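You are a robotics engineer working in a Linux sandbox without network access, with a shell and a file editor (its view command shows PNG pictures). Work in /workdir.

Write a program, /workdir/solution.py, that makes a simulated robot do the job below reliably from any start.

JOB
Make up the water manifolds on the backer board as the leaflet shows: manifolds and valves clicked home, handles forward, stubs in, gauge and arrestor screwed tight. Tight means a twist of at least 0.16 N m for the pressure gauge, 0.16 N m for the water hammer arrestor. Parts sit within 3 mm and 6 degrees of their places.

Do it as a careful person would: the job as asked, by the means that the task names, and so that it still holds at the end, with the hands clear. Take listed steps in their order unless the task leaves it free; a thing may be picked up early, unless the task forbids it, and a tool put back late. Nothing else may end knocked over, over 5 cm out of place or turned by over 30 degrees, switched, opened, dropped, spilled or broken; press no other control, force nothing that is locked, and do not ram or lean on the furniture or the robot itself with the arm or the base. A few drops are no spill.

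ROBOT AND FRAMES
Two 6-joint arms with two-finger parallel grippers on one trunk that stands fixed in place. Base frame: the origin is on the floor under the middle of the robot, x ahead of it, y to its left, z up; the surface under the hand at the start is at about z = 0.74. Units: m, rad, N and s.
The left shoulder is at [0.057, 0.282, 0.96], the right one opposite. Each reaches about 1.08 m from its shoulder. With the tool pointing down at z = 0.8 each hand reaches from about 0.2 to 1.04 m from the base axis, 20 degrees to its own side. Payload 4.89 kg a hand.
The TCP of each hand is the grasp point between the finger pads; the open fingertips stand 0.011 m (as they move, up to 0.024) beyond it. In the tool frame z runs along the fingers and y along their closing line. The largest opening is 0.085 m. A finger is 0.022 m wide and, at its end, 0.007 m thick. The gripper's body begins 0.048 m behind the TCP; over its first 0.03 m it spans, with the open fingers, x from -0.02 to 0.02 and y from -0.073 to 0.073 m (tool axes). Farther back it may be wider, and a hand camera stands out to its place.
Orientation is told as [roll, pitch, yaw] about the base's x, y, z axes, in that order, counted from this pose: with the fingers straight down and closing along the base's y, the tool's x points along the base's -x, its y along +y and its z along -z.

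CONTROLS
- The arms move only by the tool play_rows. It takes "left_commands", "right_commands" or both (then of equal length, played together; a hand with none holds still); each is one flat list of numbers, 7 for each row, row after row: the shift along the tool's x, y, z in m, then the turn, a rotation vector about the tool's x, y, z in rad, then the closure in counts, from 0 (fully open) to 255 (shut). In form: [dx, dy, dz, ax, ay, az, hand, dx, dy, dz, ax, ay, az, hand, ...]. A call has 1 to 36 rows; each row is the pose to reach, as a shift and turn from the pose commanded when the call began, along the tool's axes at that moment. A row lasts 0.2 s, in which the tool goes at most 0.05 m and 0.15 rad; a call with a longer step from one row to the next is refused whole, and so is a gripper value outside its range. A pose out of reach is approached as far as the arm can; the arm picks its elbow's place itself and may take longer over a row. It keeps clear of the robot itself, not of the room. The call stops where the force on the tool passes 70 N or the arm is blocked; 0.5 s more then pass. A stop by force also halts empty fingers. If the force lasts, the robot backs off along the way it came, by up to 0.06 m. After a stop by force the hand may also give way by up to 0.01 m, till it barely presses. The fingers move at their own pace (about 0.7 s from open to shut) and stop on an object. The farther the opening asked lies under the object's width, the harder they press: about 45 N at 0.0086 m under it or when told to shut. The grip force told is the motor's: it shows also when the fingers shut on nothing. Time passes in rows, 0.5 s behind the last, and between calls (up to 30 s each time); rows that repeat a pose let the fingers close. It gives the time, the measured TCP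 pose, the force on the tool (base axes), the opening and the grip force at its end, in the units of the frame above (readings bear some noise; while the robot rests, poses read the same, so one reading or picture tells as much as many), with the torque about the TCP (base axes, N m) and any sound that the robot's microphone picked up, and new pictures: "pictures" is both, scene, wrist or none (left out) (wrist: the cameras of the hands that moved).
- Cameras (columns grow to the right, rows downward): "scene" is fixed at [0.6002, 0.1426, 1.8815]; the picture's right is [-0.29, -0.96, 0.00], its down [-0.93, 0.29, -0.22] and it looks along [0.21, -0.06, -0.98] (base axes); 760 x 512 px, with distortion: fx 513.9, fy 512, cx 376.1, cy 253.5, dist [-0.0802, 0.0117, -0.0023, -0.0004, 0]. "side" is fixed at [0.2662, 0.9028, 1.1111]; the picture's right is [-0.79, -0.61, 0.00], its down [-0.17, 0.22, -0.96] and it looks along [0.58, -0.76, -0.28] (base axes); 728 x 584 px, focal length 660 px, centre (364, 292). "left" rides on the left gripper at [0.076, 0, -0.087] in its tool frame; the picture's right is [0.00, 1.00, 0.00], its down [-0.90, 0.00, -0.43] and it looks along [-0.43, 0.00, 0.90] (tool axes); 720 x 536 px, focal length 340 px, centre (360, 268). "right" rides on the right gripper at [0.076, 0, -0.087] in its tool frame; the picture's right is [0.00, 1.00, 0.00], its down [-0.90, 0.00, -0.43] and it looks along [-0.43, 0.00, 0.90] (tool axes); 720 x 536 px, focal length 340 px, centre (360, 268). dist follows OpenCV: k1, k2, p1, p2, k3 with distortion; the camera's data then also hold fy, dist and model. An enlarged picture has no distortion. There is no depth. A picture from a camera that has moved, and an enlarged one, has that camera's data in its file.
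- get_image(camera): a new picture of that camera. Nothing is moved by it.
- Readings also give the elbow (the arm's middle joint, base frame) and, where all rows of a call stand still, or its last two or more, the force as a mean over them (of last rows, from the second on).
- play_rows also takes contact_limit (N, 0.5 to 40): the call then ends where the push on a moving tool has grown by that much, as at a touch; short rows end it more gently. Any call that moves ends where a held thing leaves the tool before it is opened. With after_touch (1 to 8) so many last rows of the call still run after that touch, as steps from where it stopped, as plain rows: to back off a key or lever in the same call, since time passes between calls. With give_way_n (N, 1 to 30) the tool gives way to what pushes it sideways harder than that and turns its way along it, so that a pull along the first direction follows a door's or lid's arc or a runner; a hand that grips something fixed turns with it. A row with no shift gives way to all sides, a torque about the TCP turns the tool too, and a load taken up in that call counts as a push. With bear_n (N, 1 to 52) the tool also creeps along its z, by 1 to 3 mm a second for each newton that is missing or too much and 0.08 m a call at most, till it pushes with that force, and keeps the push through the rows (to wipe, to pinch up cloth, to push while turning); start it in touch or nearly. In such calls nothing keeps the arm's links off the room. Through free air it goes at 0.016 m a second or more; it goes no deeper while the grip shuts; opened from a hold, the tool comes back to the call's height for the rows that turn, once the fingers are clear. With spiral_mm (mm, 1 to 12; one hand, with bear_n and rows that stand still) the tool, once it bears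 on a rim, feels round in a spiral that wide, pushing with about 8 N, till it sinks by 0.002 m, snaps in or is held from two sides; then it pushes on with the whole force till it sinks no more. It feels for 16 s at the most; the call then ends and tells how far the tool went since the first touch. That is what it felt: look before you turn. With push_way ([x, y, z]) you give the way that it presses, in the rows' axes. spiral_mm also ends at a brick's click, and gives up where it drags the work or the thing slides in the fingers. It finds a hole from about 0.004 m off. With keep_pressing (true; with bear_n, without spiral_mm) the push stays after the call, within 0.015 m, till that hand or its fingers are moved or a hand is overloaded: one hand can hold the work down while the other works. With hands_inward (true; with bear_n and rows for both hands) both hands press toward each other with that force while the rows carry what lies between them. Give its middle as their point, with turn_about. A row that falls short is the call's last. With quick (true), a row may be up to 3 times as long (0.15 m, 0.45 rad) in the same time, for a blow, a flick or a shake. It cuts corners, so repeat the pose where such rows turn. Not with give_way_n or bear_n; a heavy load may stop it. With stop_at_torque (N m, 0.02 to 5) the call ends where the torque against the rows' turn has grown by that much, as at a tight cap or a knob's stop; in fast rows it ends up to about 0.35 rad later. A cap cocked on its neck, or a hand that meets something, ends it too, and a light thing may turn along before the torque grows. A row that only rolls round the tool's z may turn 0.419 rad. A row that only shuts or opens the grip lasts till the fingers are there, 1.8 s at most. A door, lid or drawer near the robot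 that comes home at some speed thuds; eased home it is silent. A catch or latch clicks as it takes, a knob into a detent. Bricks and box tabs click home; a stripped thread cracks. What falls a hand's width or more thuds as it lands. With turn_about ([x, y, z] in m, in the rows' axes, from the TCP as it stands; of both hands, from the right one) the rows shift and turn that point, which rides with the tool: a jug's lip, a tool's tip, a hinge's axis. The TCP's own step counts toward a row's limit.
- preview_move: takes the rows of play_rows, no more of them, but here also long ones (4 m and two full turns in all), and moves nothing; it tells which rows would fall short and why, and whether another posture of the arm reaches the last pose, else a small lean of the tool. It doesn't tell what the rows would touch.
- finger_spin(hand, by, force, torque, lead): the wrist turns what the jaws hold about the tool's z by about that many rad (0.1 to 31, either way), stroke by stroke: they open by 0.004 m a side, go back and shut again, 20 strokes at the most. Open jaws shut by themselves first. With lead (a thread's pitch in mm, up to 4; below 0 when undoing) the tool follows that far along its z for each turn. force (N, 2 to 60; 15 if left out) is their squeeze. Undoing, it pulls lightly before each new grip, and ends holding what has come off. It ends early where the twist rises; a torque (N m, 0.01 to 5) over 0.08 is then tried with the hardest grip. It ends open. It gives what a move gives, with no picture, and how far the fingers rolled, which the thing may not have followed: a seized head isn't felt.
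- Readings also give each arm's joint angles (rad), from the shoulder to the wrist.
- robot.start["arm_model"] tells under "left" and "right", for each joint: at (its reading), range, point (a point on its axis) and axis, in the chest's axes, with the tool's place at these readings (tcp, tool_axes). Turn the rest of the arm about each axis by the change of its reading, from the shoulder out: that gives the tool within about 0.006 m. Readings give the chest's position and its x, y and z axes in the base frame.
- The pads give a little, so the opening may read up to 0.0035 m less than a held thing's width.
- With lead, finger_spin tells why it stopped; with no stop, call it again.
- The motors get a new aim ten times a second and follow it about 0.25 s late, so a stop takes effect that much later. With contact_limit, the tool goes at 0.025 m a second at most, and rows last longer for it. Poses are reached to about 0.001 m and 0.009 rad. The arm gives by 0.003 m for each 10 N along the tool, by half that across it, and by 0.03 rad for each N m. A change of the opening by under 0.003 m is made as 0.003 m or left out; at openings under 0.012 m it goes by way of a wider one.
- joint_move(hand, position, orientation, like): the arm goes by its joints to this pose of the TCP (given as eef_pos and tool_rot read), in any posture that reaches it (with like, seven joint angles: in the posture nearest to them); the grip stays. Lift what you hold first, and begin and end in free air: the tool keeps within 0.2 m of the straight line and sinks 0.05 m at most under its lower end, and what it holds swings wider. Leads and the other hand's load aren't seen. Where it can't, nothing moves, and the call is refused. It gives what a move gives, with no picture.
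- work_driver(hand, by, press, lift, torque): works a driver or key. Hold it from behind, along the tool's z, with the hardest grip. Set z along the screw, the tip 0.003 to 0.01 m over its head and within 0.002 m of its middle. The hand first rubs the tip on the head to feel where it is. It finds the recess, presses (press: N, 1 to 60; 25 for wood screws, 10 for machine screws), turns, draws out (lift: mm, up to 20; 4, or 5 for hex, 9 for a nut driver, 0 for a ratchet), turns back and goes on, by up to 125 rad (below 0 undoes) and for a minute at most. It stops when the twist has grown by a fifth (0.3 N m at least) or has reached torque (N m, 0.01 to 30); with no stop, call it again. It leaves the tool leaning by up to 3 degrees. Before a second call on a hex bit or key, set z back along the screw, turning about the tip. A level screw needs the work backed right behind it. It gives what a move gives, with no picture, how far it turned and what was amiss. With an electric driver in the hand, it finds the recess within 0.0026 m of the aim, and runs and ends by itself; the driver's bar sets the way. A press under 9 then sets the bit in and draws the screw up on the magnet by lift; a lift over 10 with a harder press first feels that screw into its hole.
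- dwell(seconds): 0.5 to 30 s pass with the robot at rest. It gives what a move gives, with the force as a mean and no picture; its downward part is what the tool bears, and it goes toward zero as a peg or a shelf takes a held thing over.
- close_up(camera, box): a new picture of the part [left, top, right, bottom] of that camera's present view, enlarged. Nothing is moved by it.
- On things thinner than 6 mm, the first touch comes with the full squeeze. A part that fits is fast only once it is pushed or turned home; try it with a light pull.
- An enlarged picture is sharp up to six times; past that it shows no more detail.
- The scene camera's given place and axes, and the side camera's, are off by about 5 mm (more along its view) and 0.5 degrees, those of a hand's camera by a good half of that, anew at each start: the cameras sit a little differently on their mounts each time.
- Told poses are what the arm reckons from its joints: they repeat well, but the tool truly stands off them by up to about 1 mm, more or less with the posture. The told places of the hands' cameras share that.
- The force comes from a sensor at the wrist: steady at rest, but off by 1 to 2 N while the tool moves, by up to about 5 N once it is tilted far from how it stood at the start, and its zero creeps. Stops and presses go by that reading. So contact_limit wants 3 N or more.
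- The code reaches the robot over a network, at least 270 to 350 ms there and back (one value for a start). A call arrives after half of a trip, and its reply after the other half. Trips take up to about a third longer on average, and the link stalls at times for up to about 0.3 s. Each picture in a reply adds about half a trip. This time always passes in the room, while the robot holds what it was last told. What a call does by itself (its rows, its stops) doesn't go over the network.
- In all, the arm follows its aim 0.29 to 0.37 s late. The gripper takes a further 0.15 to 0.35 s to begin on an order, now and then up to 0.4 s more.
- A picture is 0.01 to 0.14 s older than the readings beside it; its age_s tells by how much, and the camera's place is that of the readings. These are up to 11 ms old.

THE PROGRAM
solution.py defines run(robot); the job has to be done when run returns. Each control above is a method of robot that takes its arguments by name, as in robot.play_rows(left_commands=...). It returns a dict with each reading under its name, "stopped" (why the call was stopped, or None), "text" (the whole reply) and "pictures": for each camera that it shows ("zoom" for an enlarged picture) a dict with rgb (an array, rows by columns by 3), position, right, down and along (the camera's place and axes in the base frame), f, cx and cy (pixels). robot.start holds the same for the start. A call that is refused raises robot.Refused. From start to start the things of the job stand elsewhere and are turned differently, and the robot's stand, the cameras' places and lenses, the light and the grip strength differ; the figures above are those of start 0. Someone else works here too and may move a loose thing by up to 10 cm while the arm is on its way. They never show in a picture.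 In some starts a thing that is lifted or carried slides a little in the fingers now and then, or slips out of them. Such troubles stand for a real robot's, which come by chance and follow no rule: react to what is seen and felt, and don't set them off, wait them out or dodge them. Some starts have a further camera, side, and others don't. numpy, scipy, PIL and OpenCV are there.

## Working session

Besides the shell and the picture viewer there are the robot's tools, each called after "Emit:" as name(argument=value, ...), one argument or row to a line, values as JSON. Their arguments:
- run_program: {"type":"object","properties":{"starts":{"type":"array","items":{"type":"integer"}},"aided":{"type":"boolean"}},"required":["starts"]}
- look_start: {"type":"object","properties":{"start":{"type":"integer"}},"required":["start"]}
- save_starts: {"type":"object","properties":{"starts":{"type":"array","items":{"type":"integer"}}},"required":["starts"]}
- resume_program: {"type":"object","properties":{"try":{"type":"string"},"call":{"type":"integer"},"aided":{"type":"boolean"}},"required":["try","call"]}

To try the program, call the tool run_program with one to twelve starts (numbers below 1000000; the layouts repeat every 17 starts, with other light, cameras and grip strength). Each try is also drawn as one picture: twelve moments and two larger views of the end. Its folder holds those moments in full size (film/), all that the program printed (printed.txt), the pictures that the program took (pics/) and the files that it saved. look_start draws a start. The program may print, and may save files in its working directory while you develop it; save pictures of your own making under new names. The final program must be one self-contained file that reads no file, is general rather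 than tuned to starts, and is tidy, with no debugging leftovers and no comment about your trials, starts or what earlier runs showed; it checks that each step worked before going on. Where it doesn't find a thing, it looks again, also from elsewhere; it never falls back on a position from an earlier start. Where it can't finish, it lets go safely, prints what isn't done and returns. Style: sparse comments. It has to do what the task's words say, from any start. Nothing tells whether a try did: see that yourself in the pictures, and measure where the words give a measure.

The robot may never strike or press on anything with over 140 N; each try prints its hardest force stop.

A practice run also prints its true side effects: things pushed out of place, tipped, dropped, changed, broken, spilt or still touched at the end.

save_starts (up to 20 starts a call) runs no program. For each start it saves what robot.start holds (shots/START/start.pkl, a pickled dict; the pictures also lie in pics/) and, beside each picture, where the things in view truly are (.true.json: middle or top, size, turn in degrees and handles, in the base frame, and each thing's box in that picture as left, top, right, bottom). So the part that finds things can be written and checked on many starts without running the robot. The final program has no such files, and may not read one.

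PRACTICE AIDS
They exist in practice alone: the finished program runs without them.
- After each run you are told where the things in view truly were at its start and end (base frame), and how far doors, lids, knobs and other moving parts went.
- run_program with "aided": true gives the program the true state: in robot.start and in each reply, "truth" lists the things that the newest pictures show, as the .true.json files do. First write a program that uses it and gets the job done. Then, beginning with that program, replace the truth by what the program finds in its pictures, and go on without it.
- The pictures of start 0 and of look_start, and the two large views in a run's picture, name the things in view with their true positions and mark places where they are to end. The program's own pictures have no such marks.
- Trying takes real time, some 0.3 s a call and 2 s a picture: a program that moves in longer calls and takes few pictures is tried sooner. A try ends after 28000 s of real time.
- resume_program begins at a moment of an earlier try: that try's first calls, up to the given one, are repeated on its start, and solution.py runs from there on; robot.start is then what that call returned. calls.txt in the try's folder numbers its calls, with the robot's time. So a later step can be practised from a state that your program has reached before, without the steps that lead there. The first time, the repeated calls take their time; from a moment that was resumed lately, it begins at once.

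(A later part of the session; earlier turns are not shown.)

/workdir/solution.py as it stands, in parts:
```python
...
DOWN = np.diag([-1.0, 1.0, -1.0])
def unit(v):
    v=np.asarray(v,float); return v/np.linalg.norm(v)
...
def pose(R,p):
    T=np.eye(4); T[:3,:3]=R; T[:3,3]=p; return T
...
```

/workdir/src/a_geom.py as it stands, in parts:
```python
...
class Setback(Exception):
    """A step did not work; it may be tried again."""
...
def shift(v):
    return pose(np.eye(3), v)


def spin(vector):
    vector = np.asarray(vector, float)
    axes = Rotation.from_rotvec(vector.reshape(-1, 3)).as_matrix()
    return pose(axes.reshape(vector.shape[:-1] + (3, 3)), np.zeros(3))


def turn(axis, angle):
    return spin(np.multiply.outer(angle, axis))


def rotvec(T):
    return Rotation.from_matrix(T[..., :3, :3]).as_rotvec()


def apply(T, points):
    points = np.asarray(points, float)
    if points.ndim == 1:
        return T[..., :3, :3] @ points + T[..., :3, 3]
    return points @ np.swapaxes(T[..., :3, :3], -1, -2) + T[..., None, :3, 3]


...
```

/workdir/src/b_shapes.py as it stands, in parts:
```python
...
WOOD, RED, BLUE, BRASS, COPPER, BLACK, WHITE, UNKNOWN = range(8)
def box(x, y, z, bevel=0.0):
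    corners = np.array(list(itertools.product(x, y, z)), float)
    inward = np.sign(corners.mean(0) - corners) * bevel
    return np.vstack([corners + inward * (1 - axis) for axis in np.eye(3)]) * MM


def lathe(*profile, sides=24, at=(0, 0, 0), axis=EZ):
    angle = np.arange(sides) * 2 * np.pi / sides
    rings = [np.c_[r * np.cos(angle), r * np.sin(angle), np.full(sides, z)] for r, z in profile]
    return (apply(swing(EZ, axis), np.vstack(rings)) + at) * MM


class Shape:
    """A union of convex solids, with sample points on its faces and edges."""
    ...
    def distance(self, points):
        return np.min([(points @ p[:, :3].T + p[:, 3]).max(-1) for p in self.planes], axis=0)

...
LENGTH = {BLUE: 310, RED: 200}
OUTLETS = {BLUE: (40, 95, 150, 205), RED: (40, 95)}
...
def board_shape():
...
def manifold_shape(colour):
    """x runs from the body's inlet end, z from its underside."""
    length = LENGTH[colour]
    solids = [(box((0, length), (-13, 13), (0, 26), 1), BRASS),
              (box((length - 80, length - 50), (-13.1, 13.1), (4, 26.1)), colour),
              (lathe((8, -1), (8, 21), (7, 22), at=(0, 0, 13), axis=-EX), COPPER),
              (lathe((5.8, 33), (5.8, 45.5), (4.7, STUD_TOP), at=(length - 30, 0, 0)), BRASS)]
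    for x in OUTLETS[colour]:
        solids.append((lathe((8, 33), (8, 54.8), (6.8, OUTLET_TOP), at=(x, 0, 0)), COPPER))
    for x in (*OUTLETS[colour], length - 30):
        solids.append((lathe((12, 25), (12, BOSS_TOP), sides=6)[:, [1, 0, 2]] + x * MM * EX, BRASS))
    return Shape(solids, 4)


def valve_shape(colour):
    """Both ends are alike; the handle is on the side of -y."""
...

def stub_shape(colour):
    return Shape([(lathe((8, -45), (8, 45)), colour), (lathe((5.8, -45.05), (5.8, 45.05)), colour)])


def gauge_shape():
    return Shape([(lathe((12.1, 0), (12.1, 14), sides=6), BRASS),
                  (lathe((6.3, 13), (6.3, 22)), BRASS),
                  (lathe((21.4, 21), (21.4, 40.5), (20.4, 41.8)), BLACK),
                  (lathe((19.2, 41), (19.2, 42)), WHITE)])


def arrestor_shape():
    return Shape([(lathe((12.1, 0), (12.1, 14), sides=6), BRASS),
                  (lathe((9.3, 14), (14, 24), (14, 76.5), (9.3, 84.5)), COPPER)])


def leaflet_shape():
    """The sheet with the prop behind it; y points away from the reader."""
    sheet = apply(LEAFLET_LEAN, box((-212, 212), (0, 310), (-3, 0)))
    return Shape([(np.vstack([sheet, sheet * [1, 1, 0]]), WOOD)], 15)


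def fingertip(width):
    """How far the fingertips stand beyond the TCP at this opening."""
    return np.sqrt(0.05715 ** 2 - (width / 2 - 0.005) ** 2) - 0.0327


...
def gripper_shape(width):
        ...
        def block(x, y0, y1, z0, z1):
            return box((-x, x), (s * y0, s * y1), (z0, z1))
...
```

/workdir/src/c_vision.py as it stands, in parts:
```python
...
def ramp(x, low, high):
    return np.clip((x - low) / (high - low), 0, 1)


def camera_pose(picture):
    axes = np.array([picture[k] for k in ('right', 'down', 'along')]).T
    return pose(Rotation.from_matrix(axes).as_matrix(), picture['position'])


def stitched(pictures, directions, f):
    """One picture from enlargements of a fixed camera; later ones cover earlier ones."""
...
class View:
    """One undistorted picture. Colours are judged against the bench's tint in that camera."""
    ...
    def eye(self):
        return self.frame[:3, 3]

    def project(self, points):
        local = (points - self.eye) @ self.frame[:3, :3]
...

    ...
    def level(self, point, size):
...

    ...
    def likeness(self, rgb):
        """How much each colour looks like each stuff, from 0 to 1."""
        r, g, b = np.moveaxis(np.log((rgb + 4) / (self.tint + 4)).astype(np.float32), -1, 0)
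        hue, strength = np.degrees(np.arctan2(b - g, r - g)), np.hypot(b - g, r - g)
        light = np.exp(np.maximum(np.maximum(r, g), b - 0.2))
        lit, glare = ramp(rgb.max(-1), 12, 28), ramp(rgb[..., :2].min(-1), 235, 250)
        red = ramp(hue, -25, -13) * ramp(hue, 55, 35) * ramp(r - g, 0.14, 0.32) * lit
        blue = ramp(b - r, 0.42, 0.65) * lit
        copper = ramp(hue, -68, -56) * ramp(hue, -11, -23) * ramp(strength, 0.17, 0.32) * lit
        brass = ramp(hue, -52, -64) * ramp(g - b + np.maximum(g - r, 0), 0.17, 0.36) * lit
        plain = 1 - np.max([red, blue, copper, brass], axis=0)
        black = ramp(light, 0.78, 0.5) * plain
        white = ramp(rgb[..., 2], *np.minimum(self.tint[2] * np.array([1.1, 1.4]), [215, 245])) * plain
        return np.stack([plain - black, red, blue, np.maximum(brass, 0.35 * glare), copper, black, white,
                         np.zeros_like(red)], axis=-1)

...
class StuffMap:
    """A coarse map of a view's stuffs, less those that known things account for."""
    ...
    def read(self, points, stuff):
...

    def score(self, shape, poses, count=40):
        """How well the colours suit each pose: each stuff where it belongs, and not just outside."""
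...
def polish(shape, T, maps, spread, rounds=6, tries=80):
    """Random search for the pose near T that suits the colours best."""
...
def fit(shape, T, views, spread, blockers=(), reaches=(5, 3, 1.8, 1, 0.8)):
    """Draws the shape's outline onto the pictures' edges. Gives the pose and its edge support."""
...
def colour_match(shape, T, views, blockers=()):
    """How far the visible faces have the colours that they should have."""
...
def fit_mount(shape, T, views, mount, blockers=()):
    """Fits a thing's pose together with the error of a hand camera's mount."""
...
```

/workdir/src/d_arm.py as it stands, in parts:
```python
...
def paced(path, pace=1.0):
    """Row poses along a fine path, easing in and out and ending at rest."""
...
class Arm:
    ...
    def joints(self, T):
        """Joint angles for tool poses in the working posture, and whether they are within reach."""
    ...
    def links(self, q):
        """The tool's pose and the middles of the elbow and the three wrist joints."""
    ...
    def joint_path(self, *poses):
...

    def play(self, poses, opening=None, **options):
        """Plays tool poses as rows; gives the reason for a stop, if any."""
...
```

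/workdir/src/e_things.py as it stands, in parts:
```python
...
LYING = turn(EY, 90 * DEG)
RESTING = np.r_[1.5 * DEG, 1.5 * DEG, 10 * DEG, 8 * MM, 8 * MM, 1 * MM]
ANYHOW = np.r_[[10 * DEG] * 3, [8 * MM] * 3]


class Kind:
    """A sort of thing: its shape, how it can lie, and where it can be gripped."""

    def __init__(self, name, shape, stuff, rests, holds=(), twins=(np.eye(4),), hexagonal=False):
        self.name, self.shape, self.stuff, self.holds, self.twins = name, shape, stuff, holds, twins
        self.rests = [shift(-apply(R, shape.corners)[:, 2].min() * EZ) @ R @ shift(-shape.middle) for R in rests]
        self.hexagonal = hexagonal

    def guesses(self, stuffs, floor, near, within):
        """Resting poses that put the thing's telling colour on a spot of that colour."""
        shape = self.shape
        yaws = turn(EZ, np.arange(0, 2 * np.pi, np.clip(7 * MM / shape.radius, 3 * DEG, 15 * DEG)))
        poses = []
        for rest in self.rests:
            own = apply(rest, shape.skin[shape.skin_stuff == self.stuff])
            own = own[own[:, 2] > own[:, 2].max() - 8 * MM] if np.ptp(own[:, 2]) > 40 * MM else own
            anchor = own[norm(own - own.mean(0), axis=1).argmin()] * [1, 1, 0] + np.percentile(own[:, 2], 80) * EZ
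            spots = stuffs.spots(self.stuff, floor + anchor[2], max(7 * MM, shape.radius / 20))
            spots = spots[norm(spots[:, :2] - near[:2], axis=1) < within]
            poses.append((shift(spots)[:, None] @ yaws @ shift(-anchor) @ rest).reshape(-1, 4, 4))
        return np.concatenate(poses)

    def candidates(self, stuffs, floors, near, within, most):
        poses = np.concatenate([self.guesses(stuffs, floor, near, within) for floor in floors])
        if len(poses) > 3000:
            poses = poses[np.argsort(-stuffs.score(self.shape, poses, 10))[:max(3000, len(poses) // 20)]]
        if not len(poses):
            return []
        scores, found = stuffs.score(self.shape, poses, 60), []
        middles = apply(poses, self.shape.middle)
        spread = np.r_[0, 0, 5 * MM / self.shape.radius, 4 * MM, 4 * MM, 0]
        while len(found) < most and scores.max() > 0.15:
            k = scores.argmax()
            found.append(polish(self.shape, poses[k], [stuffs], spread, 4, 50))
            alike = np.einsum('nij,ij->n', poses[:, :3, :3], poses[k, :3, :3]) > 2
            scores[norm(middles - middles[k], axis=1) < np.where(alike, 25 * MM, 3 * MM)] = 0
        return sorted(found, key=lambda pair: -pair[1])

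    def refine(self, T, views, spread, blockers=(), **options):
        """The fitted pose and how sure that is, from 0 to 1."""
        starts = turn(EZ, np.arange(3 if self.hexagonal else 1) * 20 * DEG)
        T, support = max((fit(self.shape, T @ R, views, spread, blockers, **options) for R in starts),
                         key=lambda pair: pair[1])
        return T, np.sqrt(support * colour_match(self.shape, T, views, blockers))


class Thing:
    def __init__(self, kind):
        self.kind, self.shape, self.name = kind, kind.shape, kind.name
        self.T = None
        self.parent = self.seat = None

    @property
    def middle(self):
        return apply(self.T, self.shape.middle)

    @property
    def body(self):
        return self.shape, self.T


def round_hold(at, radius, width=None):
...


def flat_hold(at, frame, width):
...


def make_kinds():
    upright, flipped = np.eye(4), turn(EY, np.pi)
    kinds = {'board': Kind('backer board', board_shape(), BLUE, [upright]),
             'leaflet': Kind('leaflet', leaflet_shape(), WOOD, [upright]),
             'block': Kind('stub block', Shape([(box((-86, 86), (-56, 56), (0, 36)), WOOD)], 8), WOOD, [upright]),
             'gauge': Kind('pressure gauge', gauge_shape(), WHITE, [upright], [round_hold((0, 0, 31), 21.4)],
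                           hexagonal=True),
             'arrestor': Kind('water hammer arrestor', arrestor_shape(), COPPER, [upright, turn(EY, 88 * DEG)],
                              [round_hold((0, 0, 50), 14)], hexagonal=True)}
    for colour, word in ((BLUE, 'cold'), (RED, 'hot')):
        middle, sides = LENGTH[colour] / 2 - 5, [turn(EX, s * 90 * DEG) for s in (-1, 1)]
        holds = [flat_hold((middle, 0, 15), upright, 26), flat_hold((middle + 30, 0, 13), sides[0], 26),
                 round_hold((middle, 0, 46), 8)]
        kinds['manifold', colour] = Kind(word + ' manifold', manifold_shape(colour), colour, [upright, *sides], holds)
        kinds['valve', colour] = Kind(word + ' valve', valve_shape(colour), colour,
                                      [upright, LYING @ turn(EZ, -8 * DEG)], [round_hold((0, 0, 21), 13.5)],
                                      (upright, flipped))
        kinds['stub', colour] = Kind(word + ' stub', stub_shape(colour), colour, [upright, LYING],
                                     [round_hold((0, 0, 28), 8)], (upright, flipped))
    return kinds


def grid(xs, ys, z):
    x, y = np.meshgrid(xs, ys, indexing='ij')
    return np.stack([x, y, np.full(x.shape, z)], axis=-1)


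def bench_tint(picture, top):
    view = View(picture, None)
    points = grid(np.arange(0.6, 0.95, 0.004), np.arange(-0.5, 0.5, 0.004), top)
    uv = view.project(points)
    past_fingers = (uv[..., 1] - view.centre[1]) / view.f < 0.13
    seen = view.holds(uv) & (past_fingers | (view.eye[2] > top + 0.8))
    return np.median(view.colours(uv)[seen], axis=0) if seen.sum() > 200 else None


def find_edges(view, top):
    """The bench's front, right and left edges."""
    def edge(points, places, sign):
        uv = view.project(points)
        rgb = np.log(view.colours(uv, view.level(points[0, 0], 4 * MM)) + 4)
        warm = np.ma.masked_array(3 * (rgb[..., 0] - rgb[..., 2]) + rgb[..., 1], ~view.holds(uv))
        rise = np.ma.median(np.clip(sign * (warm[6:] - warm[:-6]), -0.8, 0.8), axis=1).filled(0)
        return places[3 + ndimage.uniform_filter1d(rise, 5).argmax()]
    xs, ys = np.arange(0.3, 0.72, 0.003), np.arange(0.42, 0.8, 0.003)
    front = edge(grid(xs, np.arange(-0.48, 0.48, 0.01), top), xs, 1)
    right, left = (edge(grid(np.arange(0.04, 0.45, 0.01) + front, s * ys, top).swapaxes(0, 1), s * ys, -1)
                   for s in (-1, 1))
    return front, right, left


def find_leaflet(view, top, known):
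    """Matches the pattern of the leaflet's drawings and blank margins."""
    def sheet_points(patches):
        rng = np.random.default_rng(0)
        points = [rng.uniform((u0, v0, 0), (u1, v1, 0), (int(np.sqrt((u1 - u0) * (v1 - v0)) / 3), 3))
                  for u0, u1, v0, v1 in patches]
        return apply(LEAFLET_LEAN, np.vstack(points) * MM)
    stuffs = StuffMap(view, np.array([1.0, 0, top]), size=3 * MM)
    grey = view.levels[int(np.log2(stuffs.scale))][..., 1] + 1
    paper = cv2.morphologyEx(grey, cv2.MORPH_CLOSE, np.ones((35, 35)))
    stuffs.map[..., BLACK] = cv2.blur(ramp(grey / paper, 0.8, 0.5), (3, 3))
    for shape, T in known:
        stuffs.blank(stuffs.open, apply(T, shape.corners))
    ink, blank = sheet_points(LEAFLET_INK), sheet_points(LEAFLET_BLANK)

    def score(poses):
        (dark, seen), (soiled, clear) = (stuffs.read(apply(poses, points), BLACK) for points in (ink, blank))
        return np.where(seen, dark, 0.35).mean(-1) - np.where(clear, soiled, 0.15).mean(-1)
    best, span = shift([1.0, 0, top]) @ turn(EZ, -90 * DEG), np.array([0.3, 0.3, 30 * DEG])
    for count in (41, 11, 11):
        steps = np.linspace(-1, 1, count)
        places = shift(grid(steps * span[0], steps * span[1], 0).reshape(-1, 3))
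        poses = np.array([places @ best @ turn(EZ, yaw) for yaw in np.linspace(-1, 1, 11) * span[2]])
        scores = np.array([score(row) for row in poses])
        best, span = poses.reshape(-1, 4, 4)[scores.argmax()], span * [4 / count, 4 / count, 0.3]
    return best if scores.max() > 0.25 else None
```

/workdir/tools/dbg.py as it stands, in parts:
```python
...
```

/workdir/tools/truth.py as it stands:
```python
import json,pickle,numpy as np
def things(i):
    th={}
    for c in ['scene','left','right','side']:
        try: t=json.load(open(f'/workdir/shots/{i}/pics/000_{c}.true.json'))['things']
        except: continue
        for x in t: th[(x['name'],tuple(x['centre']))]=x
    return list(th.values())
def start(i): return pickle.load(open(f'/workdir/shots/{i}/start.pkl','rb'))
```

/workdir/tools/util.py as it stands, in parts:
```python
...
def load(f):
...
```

View /workdir/tmp/a.png

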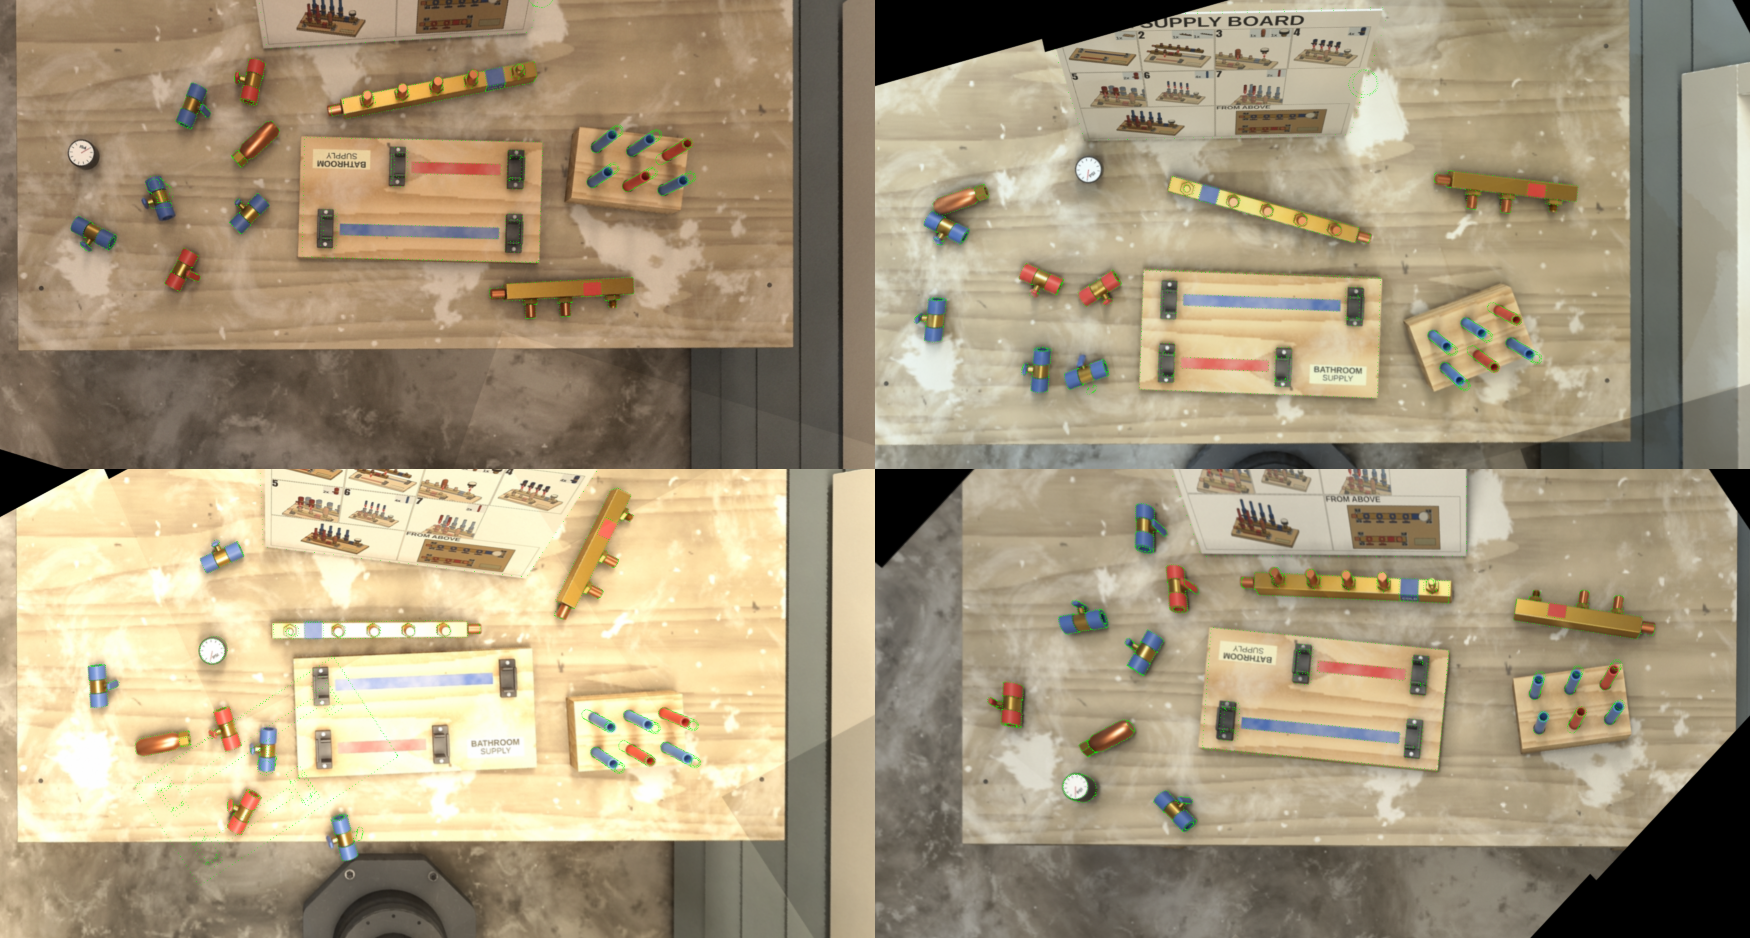

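```bash
cd /workdir; python3 - <<'EOF'
p='/workdir/src/c_vision.py'; s=open(p).read()
s=s.replace("""        red = ramp(hue, -25, -13) * ramp(hue, 55, 35) * ramp(r - g, 0.14, 0.32) * lit
        blue = ramp(b - r, 0.42, 0.65) * lit
""","""        pale = ramp(rgb.max(-1), 150, 240)
        red = ramp(hue, -25, -13) * ramp(hue, 55, 35) * ramp(r - g + 0.09 * pale, 0.16, 0.32) * lit
        blue = ramp(b - r + 0.08 * pale, 0.45, 0.65) * lit
""")
s=s.replace("np.maximum(brass, 0.35 * glare)","np.maximum(brass, 0.55 * glare)")
s=s.replace("plain = 1 - np.max([red, blue, copper, brass], axis=0)","plain = 1 - np.maximum(np.maximum(red, blue), np.maximum(copper, brass))")
open(p,'w').write(s)
p='/workdir/src/e_things.py'; s=open(p).read()
a=s.index('class Kind:'); b=s.index('class Thing:')
s=s[:a]+'''class Kind:
    """A sort of thing: its shape, how it can lie, and where it can be gripped."""

    def __init__(self, name, shape, stuff, rests, holds=(), twins=(np.eye(4),), round=False, screwed=False):
        self.name, self.shape, self.stuff, self.holds, self.twins = name, shape, stuff, holds, twins
        self.round, self.screwed = round, screwed
        self.rests = [self.rested(R @ shift(-shape.middle * [not round, not round, 1]), 0) for R in rests]

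    def rested(self, T, floor):
        return shift((floor - apply(T, self.shape.corners)[:, 2].min()) * EZ) @ T

    def guesses(self, stuffs, floor, near, within):
        """Resting poses that put the thing's telling colour on a spot of that colour."""
        shape, poses = self.shape, []
        for rest in self.rests:
            yaws = np.arange(0, 2 * np.pi, np.clip(7 * MM / shape.radius, 3 * DEG, 15 * DEG))
            pitch = max(7 * MM, shape.radius / 20)
            if self.round and abs(rest[2, 2]) > 0.99:
                yaws, pitch = yaws[:1], 2.5 * MM
            own = apply(rest, shape.skin[shape.skin_stuff == self.stuff])
            own = own[own[:, 2] > own[:, 2].max() - 12 * MM]
            anchor = own[norm(own - own.mean(0), axis=1).argmin()]
            spots = stuffs.spots(self.stuff, floor + anchor[2], pitch)
            spots = spots[norm(spots[:, :2] - near[:2], axis=1) < within]
            poses.append((shift(spots)[:, None] @ turn(EZ, yaws) @ shift(-anchor) @ rest).reshape(-1, 4, 4))
        return np.concatenate(poses)

    def search(self, view, floors, near, within, count=1, known=()):
        """Up to `count` things of this kind in the view, as (pose, sureness), best first."""
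        shape = self.shape
        stuffs = StuffMap(view, near, known, np.clip(shape.radius / 30, 1 * MM, 3 * MM))
        poses = np.concatenate([self.guesses(stuffs, floor, near, within) for floor in floors])
        if not len(poses):
            return []
        if len(poses) > 4000:
            poses = poses[np.argsort(-stuffs.score(shape, poses, 12))[:max(4000, len(poses) // 20)]]
        scores, middles, found = stuffs.score(shape, poses, 60), apply(poses, shape.middle), []
        spread = np.r_[0, 0, 5 * MM / shape.radius, 4 * MM, 4 * MM, 0]
        while len(found) < count + 3 and scores.max() > 0.12:
            here, tried = norm((middles - middles[scores.argmax()])[:, :2], axis=1) < 30 * MM, []
            while len(tried) < 4 and (scores * here).max() > 0.05:
                T = poses[(scores * here).argmax()]
                alike = np.max([np.einsum('nij,ij->n', poses[:, :3, :3], (T @ twin)[:3, :3]) for twin in self.twins], 0)
                scores[here & (alike > 2.3)] = 0
                tried.append(self.refine(polish(shape, T, [stuffs], spread, 4, 50)[0], [view], RESTING, known))
            scores[here] = 0
            found.append(max(tried, key=lambda pair: pair[1]))
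        best = []
        for T, sure in sorted(found, key=lambda pair: -pair[1]):
            if sure > FOUND and all(norm(apply(T, shape.middle) - apply(U, shape.middle)) > 0.02 for U, _ in best):
                best.append((T, sure))
        return best[:count]

    def refine(self, T, views, spread, blockers=(), **options):
        """The fitted pose and how sure that is, from 0 to 1."""
        starts = turn(EZ, np.arange(3 if self.screwed else 1) * 20 * DEG)
        T, support = max((fit(self.shape, T @ R, views, spread, blockers, **options) for R in starts),
                         key=lambda pair: pair[1])
        return T, np.sqrt(support * colour_match(self.shape, T, views, blockers))


'''+s[b:]
s=s.replace("hexagonal=True","round=True, screwed=True")
s=s.replace("""[round_hold((0, 0, 28), 8)], (upright, flipped))
""","""[round_hold((0, 0, 28), 8)], (upright, flipped), round=True)
        kinds['stub top', colour] = Kind(word + ' stub', stub_shape(colour, -21), colour, [upright], round=True)
""")
s=s.replace("ANYHOW =","FOUND, SURE = 0.5, 0.7\nANYHOW =")
a=s.index('def find_edges'); b=s.index('def find_leaflet')
s=s[:a]+'''def find_edges(view, top):
    """The bench's front, right and left edges."""
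    def rise(points):
        uv = view.project(points)
        rgb = np.log(view.colours(uv, view.level(points[0, 0], 4 * MM)) + 4)
        warm = np.ma.masked_array(2 * (rgb[..., 0] - rgb[..., 2]) + rgb[..., 1], ~view.holds(uv))
        steps = np.ma.median(np.clip(warm[6:] - warm[:-6], -0.8, 0.8), axis=1).filled(0)
        return np.pad(ndimage.uniform_filter1d(steps, 5), 3)
    xs, ys = np.arange(0.3, 0.72, 0.003), np.arange(-0.8, -0.42, 0.003)
    front = xs[rise(grid(xs, np.arange(-0.48, 0.48, 0.01), top)).argmax()]
    ends = [rise(grid(np.arange(0.04, 0.45, 0.01) + front, ys + d, top).swapaxes(0, 1)) for d in (0, BENCH_WIDTH)]
    right = ys[(ends[0] - ends[1]).argmax()]
    return front, right, right + BENCH_WIDTH


'''+s[b:]
s=s.replace("LYING =","BENCH_WIDTH = 1.235\nBLOCK_TOP, HOLE_FLOOR = 36 * MM, 12 * MM\nLYING =")
open(p,'w').write(s)
p='/workdir/src/b_shapes.py'; s=open(p).read()
s=s.replace('''def stub_shape(colour):
    return Shape([(lathe((8, -45), (8, 45)), colour), (lathe((5.8, -45.05), (5.8, 45.05)), colour)])''','''def stub_shape(colour, foot=-45):
    return Shape([(lathe((8, foot), (8, 45)), colour), (lathe((5.8, foot - 0.05), (5.8, 45.05)), colour)])''')
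s=s.replace("(length - 80, length - 50)","(length - 79, length - 51)")
open(p,'w').write(s)
EOF
cat > src/f_terrain.py <<'EOF'
# ---------------------------------------------------------------- obstacles

class Terrain:
    """Heights of everything on the bench, widened by three margins: fine, coarse and wide."""
    CELL, LOW, CELLS = 2 * MM, np.array([0.1, -0.9]), (700, 900)

    def __init__(self, things, top, wall):
        self.wall = wall
        self.fine = np.full(self.CELLS, top + 1 * MM, np.float32)
        for thing in things:
            for cells, heights in self.columns(thing):
                self.fine[cells] = np.maximum(self.fine[cells], heights)
        self.coarse, self.wide = self.widened(self.fine, 4) + 5 * MM, self.widened(self.fine, 22)

    @staticmethod
    def widened(heights, cells):
        return cv2.dilate(heights, np.ones((2 * cells + 1,) * 2, np.uint8))

    def columns(self, thing):
        if thing.columns is None or thing.columns[0] is not thing.T:
            patches = []
            for corners, planes in zip(thing.shape.solids, thing.shape.planes):
                corners, planes = apply(thing.T, corners)[:, :2], planes @ inv(thing.T)
                low, high = self.cell(corners.min(0) - 4 * MM), self.cell(corners.max(0) + 4 * MM) + 1
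                points = grid(*(self.LOW[k] + self.CELL * np.arange(low[k], high[k]) for k in (0, 1)), 0)
                margin = (2.5 - 1.5 * abs(planes[:, 2])) * MM
                up = np.where(abs(planes[:, 2]) < 1e-4, 1e-4, planes[:, 2])
                z = (margin - points @ planes[:, :3].T - planes[:, 3]) / up
                roof, floor = z[..., up > 0].min(-1), z[..., up < 0].max(-1)
                patches.append((np.s_[low[0]:high[0], low[1]:high[1]], np.where(roof > floor, roof, 0)))
            thing.columns = thing.T, patches
        return thing.columns[1]

    def cell(self, xy):
        return np.clip(((xy - self.LOW) / self.CELL + 0.5).astype(int), 0, np.array(self.CELLS) - 1)

    def height(self, heights, points):
        cell = self.cell(points[..., :2])
        return heights[cell[..., 0], cell[..., 1]]

    def room(self, heights, points):
        """The least clearance of each set of points."""
        return np.minimum(points[..., 2] - self.height(heights, points), points[..., 1] - self.wall).min(-1)


@functools.cache
def gripper_points(width):
    """Points on the pads, on the linkage behind them and on the rest of the hand."""
    shape = gripper_shape(width)
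    points = np.vstack([shape.corners, shape.skin, shape.edge_at])
    tip = fingertip(width * MM)

    def thinned(points, pitch):
        return points[np.sort(np.unique((points / pitch).round(), axis=0, return_index=True)[1])]
    near = np.vstack([points[points[:, 2] > tip - 0.001], points[points[:, 2] > tip - 0.036]])
    return thinned(near, 4.5 * MM), thinned(points[points[:, 2] <= tip - 0.036], 16 * MM)


def segment_distance(points, a, b):
    way = (b - a)[..., None, :]
    along = np.clip(((points - a[..., None, :]) * way).sum(-1) / (way * way).sum(-1), 0, 1)
    return norm(points - a[..., None, :] - along[..., None] * way, axis=-1).min(-1)


def arm_room(arm, other, tools, terrain):
    """Clearance of the wrist and forearm from the room, the robot's trunk and the other hand."""
    q, reachable = arm.joints(tools)
    elbow, first, second, third = arm.links(q)[1]
    balls = np.stack([elbow, (elbow + first) / 2, first, first + 0.15 * (first - second), second, third], axis=-2)
    hand = apply(tools, np.array([[0, 0, 0], [0, 0.06, -0.05], [0, -0.06, -0.05], [0.08, 0, -0.1], [0, 0, -0.13]]))
    everything = np.concatenate([balls[..., 2:, :], hand], axis=-2)
    others = apply(other.tool, np.array([[0, 0, -0.02], [0, 0, -0.27]]))
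    trunk = np.maximum(everything[..., 0] - 0.27, everything[..., 2] - 1.12).min(-1)
    room = np.min([terrain.room(terrain.wide, balls) - 0.055, trunk, segment_distance(hand, elbow, first) - 0.085,
                   segment_distance(everything, *others) - 0.17], axis=0)
    return np.where(reachable, room, -1)


def hand_room(tools, opening, terrain, passing=False):
    """Clearance of the gripper; when only passing, the fingers too keep the coarse margin."""
    pads, body = gripper_points(round(opening / MM))
    return np.minimum(terrain.room(terrain.coarse if passing else terrain.fine, apply(tools, pads)),
                      terrain.room(terrain.coarse, apply(tools, body)))


EOF
sed -i 's/        self.parent = self.seat = None/        self.seat = self.columns = None/' src/e_things.py
cat > src/g_bench.py <<'EOF'
# ---------------------------------------------------------------- what is where, and getting about

DETOURS = ((0, 0), (0.03, 0), (0.06, 0), (0.1, 0.02), (0.04, 0.1), (0.15, 0.08), (0.1, 0.2), (0.25, 0.25))


class Bench:
    def __init__(self, robot):
        self.robot, self.top = robot, 0.74
        self.arms = [Arm(robot, 'left'), Arm(robot, 'right')]
        self.kinds = make_kinds()
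        self.board, self.leaflet, self.block = (Thing(self.kinds[key]) for key in ('board', 'leaflet', 'block'))
        keys = [('manifold', BLUE), ('manifold', RED), 'arrestor', 'gauge']
        keys += [(sort, colour) for sort in ('valve', 'stub') for colour in (BLUE, RED) for _ in OUTLETS[colour]]
        self.parts = [Thing(self.kinds[key]) for key in keys]
        self.front, self.right, self.left = 0.4, -0.7, 0.7
        self.tints, self.scene_mount = {}, np.eye(4)

    def other(self, arm):
        return self.arms[arm is self.arms[0]]

    def things(self, *without):
        held = [arm.held for arm in self.arms]
        return [thing for thing in (self.board, self.leaflet, self.block, *self.parts)
                if thing.T is not None and thing not in without and thing not in held]

    def bodies(self, *without):
        return [thing.body for thing in self.things(*without)]

    def terrain(self, *without):
        return Terrain(self.things(*without), self.top, self.right - 0.055)

    def move_board(self, T):
        self.board.T = T
        for part in self.parts:
            if part.seat is not None:
                part.T = T @ part.seat

    # -- moving

    def free_room(self, arm, tools, terrain):
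        room = np.minimum(arm_room(arm, self.other(arm), tools, terrain), hand_room(tools, arm.width, terrain, True))
        if arm.held:
            skin = np.vstack([arm.held.shape.skin[:250], arm.held.shape.corners[::5]])
            room = np.minimum(room, terrain.room(terrain.coarse, apply(tools @ arm.in_hand, skin)))
        return room

    def route(self, arm, goal):
        terrain, start = self.terrain(), arm.tool
        least = np.minimum(self.free_room(arm, np.array([start, goal]), terrain) - 1.5 * MM, 0)

        def detour(T, up, back):
            for more in (0, 0.02, 0.05, 0.1):
                via = shift(up * EZ - (back + more * (up > 0)) * unit((T[:3, 3] - arm.base) * [1, 1, 0])) @ T
                if arm.joints(via)[1] or not up:
                    return via
        for one, two in sorted(itertools.product(DETOURS, repeat=2), key=lambda pair: np.sum(pair)):
            vias = [detour(start, *one), detour(goal, *two)]
            if all(via is not None for via in vias):
                path = arm.joint_path(start, *vias, goal)
                near = norm(path[:, None, :3, 3] - [start[:3, 3], goal[:3, 3]], axis=2) < 0.05
                if (self.free_room(arm, path, terrain) >= (near * least).min(1)).all():
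                    return path
        raise Setback(f'no free way for the {arm.name} hand')

    def travel(self, arm, goal, opening=None):
        for attempt in range(3):
            stopped = arm.play(paced(self.route(arm, goal), 0.8 if arm.held else 1), opening)
            self.check_hold(arm)
            far, turned = gap(arm.tool, goal)
            if far < 8 * MM and turned < 3 * DEG:
                return
            if stopped:
                break
        raise Setback(f'the {arm.name} hand did not get there ({stopped})')

    def check_hold(self, arm):
        if arm.held and arm.width < 5 * MM:
            part, arm.held = arm.held, None
            part.T = None
            raise Setback(f'the {part.name} slipped out')

    def park(self, arm):
        home = shift([0.33, arm.side * 0.3, self.top + 0.37]) @ DOWN
        if gap(arm.tool, home)[0] > 0.02:
            if self.board.T is None:
                arm.play(paced(arm.joint_path(arm.tool, home)))
            else:
                self.travel(arm, home)

    # -- looking

    def enlarge(self, camera, picture, points, aim=np.eye(4)):
        """An enlarged picture around these points, given how the camera has moved since `picture`."""
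        local = apply(inv(aim @ camera_pose(picture)), points)
        local[:, 2] = np.maximum(local[:, 2], 0.02)
        lens = np.array([[picture['f'], 0, picture['cx']], [0, picture.get('fy', picture['f']), picture['cy']], EZ])
        uv = cv2.projectPoints(local, np.zeros(3), np.zeros(3), lens, picture.get('dist', np.zeros(5)))[0][:, 0]
        size = np.array(picture['rgb'].shape[1::-1])
        uv = np.clip(uv, 0, size)
        half = size / 2 * np.clip((np.ptp(uv, axis=0) / size).max(), 1 / 5, 1)
        middle = np.clip((uv.min(0) + uv.max(0)) / 2, half, size - half)
        corners = np.r_[middle - half, middle + half].round().astype(int).tolist()
        return self.robot.close_up(camera=camera, box=corners)['pictures']['zoom']

    def hand_view(self, arm, points, margin=0.015):
        points = (np.asarray(points)[:, None] + margin * np.vstack([np.eye(3), -np.eye(3)])).reshape(-1, 3)
        picture = self.enlarge(arm.name, arm.picture, points, arm.tool @ arm.camera @ inv(camera_pose(arm.picture)))
        if arm.name not in self.tints:
            self.tints[arm.name] = bench_tint(picture, self.top, self.board)
        view = View(picture, self.tints[arm.name], arm.mount)
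        arm.camera_places.append(inv(arm.tool) @ view.told)
        arm.tool = view.told @ inv(arm.told_camera)
        view.blockers = [(gripper_shape(round(arm.width / MM)), arm.tool)]
        return view

    def scene_view(self):
        """The whole bench from the scene camera, in enlarged tiles, with both hands out of the way."""
        for arm in self.arms:
            self.park(arm)
        whole = self.robot.start['pictures']['scene']
        xs, ys = np.linspace(0.4, 1.15, 3), np.linspace(-0.72, 0.75, 5)
        tiles = [grid(xs[i:i + 2] + [-0.02, 0.02], ys[j:j + 2] + [-0.02, 0.02], self.top).reshape(-1, 3)
                 for i in range(2) for j in range(4)]
        bench = grid([0.35, 1.45], [-0.82, 0.82], self.top).reshape(-1, 3)
        local = apply(inv(camera_pose(whole)), bench)
        picture = stitched([self.enlarge('scene', whole, points) for points in (bench, *tiles)],
                           local[:, :2] / local[:, 2:], 1100)
        view = View(picture, bench_tint(picture, self.top, self.board), self.scene_mount)
        view.blockers = [(gripper_shape(round(arm.width / MM)), arm.tool) for arm in self.arms]
        return view

    def viewpoints(self, arm, target, distance):
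        """Tool poses from which the hand's camera sees the target, with their headings and tilts."""
        heading, tilt, scale = (a.ravel() for a in np.meshgrid(
            np.arange(-180, 180, 15) * DEG, np.arange(-30, 61, 15) * DEG, [1, 1.25, 1.6]))
        tools = turn(EZ, heading) @ turn(EY, -tilt) @ DOWN
        aim = apply(arm.camera, np.outer(scale * distance, unit([0, -0.13, 1])))
        tools[:, :3, 3] = target - np.einsum('nij,nj->ni', tools[:, :3, :3], aim)
        terrain = self.terrain()
        free = np.minimum(self.free_room(arm, tools, terrain), hand_room(tools, arm.width, terrain) - 0.02) > 0.005
        return tools[free], heading[free], tilt[free], scale[free]

    def calibrate(self, arm):
        """Finds how the hand's camera really sits, from several views of the board."""
        self.park(self.other(arm))
        board, views = self.board, []
        target = board.middle + 0.05 * arm.side * EY
        tools, heading, tilt, scale = self.viewpoints(arm, target, 0.3)
        ahead = np.arctan2(*(target - arm.base)[1::-1])
        for want_heading, want_tilt in ((0, 20), (70, -10), (0, -20), (-70, 10), (-140, -15)):
            off = np.angle(np.exp(1j * (heading - ahead + arm.side * want_heading * DEG)))
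            self.travel(arm, tools[(abs(off) + abs(tilt - want_tilt * DEG) + scale).argmin()])
            views.append(self.hand_view(arm, apply(board.T, board.shape.corners)))
        T = board.kind.search(views[-1], [self.top], board.middle, 0.3, known=self.bodies(board))
        if not T:
            raise Setback('the board is not where it was seen')
        T, arm.mount = fit_mount(board.shape, T[0][0], views, arm.mount, self.bodies(board))
        return T

    def survey(self):
        """Finds the board and every loose part."""
        view = self.scene_view()
        middle = np.array([0.8, 0, self.top])
        self.front, self.right, self.left = find_edges(view, self.top)
        loose = [part for part in self.parts if part.seat is None]
        for thing in (self.block, *loose):
            thing.T = None
        for T, _ in self.board.kind.search(view, [self.top], middle, 0.6):
            self.move_board(T)
        if self.leaflet.T is None:
            self.leaflet.T = find_leaflet(view, self.top, self.bodies())
        view.blockers += [self.leaflet.body] * (self.leaflet.T is not None)
        for key, kind in self.kinds.items():
            wanted = [part for part in loose if part.kind is kind]
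            if not wanted:
                continue
            if key[0] == 'stub':
                found = self.kinds['stub top', key[1]].search(view, [self.top + BLOCK_TOP], middle, 0.9,
                                                              len(wanted), self.bodies())
            else:
                found = kind.search(view, [self.top], middle, 0.9, len(wanted), self.bodies())
            for part, (T, sure) in zip(wanted, found):
                part.T = T
        stubs = np.array([part.middle for part in loose if part.T is not None and part.name.endswith('stub')])
        way = np.linalg.svd(stubs - stubs.mean(0))[2][0]
        self.block.T = shift([*stubs.mean(0)[:2], self.top]) @ turn(EZ, np.arctan2(way[1], way[0]))
        return view


EOF
python3 - <<'EOF'
p='/workdir/src/e_things.py'; s=open(p).read()
a=s.index('def bench_tint'); b=s.index('def find_edges')
s=s[:a]+'''def bench_tint(picture, top, board):
    """The bench top's colour in this picture."""
    view = View(picture, None)
    points = grid(np.arange(0.58, 1.0, 0.004), np.arange(-0.5, 0.55, 0.004), top)
    uv = view.project(points)
    seen = view.holds(uv)
    if view.eye[2] < top + 0.8:
        seen &= (uv[..., 1] - view.centre[1]) / view.f < 0.13
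    if board.T is not None:
        seen &= board.shape.distance(apply(inv(board.T), points + 0.01 * EZ)) > 0.02
    return np.median(view.colours(uv)[seen], axis=0)


'''+s[b:]
a=s.index('def make_kinds'); b=s.index('def grid(')
s=s[:a]+'''def make_kinds():
    """All kinds, the easiest to recognise first."""
    upright, either_end = [np.eye(4)], (np.eye(4), turn(EY, np.pi))
    colours = ((BLUE, 'cold'), (RED, 'hot'))
    kinds = {'board': Kind('backer board', board_shape(), BLUE, upright),
             'leaflet': Kind('leaflet', leaflet_shape(), WOOD, upright),
             'block': Kind('stub block', Shape([(box((-86, 86), (-56, 56), (0, 36)), WOOD)], 8), WOOD, upright)}
    for colour, word in colours:
        middle, sides = LENGTH[colour] / 2 - 5, [turn(EX, s * 90 * DEG) for s in (-1, 1)]
        holds = [flat_hold((middle, 0, 15), np.eye(4), 26), flat_hold((middle + 30, 0, 13), sides[0], 26),
                 round_hold((middle, 0, 46), 8)]
        kinds['manifold', colour] = Kind(word + ' manifold', manifold_shape(colour), colour, upright + sides, holds)
    for colour, word in colours:
        kinds['valve', colour] = Kind(word + ' valve', valve_shape(colour), colour,
                                      upright + [LYING @ turn(EZ, -8 * DEG)], [round_hold((0, 0, 21), 13.5)], either_end)
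    kinds['arrestor'] = Kind('water hammer arrestor', arrestor_shape(), COPPER, upright + [turn(EY, 88 * DEG)],
                             [round_hold((0, 0, 50), 14)], round=True, screwed=True)
    kinds['gauge'] = Kind('pressure gauge', gauge_shape(), WHITE, upright, [round_hold((0, 0, 31), 21.4)],
                          round=True, screwed=True)
    for colour, word in colours:
        kinds['stub', colour] = Kind(word + ' stub', stub_shape(colour), colour, upright + [LYING],
                                     [round_hold((0, 0, 28), 8)], either_end, round=True)
        kinds['stub top', colour] = Kind(word + ' stub', stub_shape(colour, -21), colour, upright, round=True)
    return kinds


'''+s[b:]
open(p,'w').write(s)
EOF
cat > exp/e4.py <<'EOF'
import pickle
np.set_printoptions(precision=2,suppress=True,linewidth=160)
def run(robot):
    b=Bench(robot); log=dict(start={k:v for k,v in robot.start.items() if k!='pictures'},pics=[])
    old=b.enlarge
    def enl(cam,*a):
        p=old(cam,*a); log['pics'].append((cam,p,[(x.tool.copy(),x.width) for x in b.arms])); return p
    b.enlarge=enl
    try:
        b.survey(); log['things']=[(t.name,t.T) for t in b.things()]
        print('missing',[p.name for p in b.parts if p.T is None],b.front,b.right)
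        for arm in b.arms:
            T=b.calibrate(arm); print(arm.name,T[:3,3]*1e3,rotvec(T)/DEG,arm.mount[:3,3]*1e3,rotvec(arm.mount)/DEG)
    except Exception as e:
        import traceback; print(traceback.format_exc())
    pickle.dump(log,open('log.pkl','wb'))
EOF
cat src/[a-g]_*.py exp/e4.py > solution.py
cat > tools/fake.py <<'EOF'
import pickle
class Replay:
    """serves recorded close-ups; kinematic arms"""
    class Refused(Exception): pass
    def __init__(s,start,pics=()):
        s.start=start; s.pics=list(pics); s.state={k:v for k,v in start.items() if k not in('pictures','arm_model')}; s.t=0
    def close_up(s,camera,box): return {'pictures':{'zoom':s.pics.pop(0)}}
    def play_rows(s,**kw):
        for h in('left','right'):
            if h+'_commands' in kw:
                rows=np.array(kw[h+'_commands']).reshape(-1,7); assert len(rows)<=36
                D=shift(rows[:,:3])@spin(rows[:,3:6]); st=inv(np.concatenate([np.eye(4)[None],D[:-1]]))@D
                assert norm(st[:,:3,3],axis=1).max()<.05 and norm(rotvec(st),axis=1).max()<.15
                T=pose(Rotation.from_euler('xyz',s.state[h+'_tool_rot']).as_matrix(),s.state[h+'_eef_pos'])@DOWN@D[-1]
                s.state[h+'_eef_pos']=T[:3,3]; s.state[h+'_tool_rot']=Rotation.from_matrix((T@DOWN)[:3,:3]).as_euler('xyz')
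                s.state[h+'_width']=.085*(1-rows[-1,6]/255); s.t+=.2*len(rows)+.9
        return dict(s.state)
EOF
cat > tmp/t3.py <<'EOF'
import sys,pickle,time; sys.path.insert(0,'tools')
from truth import *
import glob
for f in sorted(glob.glob('src/[a-g]_*.py'))+['tools/dbg.py','tools/fake.py']: exec(compile(open(f).read(),f,'exec'))
os_=Kind.search
def S(self,*a,**k):
    r=os_(self,*a,**k); print(self.name.split()[-1][:5],*[f'{q:.2f}' for T,q in r],end='; '); return r
Kind.search=S
for s in (0,8,12,13):
    L=pickle.load(open(f'runs/004_start{s}/log.pkl','rb')); tiles=[l[3] for l in L if l[0]=='tile']
    b=Bench(Replay(start(s),tiles)); t=time.time(); v=b.survey(); print(b.front,b.right,time.time()-t)
    for arm in b.arms:
        b.hand_view=lambda arm,p: print(arm.name,arm.tool[:3,3],round(b.robot.t,1),round(time.time()-t,1),end=' ') if s==0 else None
        try: b.calibrate(arm)
        except AttributeError: pass
    print()
EOF
python3 tmp/t3.py
```

```text
board 0.87; manif 0.89; manif 0.85; valve 0.96 0.90 0.90 0.88; valve 0.92 0.90; arres 0.92; gauge; stub 0.93 0.91 0.89 0.88; stub 0.86 0.81; 0.5910000000000002 -0.5659999999999998 8.835566759109497
left [0.77 0.11 0.95] 9.7 8.9 left [0.83 0.05 0.96] 13.0 8.9 left [0.81 0.09 0.96] 16.1 8.9 left [0.78 0.03 0.95] 19.6 8.9 left [0.81 0.11 0.96] 23.1 8.9 right [ 0.77 -0.05  0.95] 31.9 9.0 right [ 0.83 -0.04  0.96] 35.4 9.0 right [ 0.81 -0.03  0.96] 38.9 9.0 right [0.78 0.03 0.95] 42.4 9.0 right [ 0.82 -0.05  0.96] 45.7 9.0 
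board 0.81; manif 0.73; manif 0.86; valve 0.88 0.86 0.84 0.84; valve 0.90 0.83; arres 0.78; gauge 0.85; stub 0.90 0.89 0.87 0.86; stub 0.87 0.86; 0.4410000000000001 -0.5089999999999998 9.47165846824646

board; manif; manif 0.87; valve 0.83 0.82 0.81 0.79; valve 0.85 0.83; arres 0.86; gauge 0.89; stub 0.82 0.72 0.67 0.56; stub 0.86 0.82; 0.5550000000000002 -0.5569999999999998 10.705283880233765Traceback (most recent call last):
  File "/workdir/tmp/t3.py", line 14, in <module>
    try: b.calibrate(arm)
         ~~~~~~~~~~~^^^^^
  File "src/g_bench.py", line 147, in calibrate
    target = board.middle + 0.05 * arm.side * EY
             ^^^^^^^^^^^^
  File "src/e_things.py", line 80, in middle
    return apply(self.T, self.shape.middle)
  File "src/a_geom.py", line 58, in apply
    return T[..., :3, :3] @ points + T[..., :3, 3]
           ~^^^^^^^^^^^^^
TypeError: 'NoneType' object is not subscriptable
```

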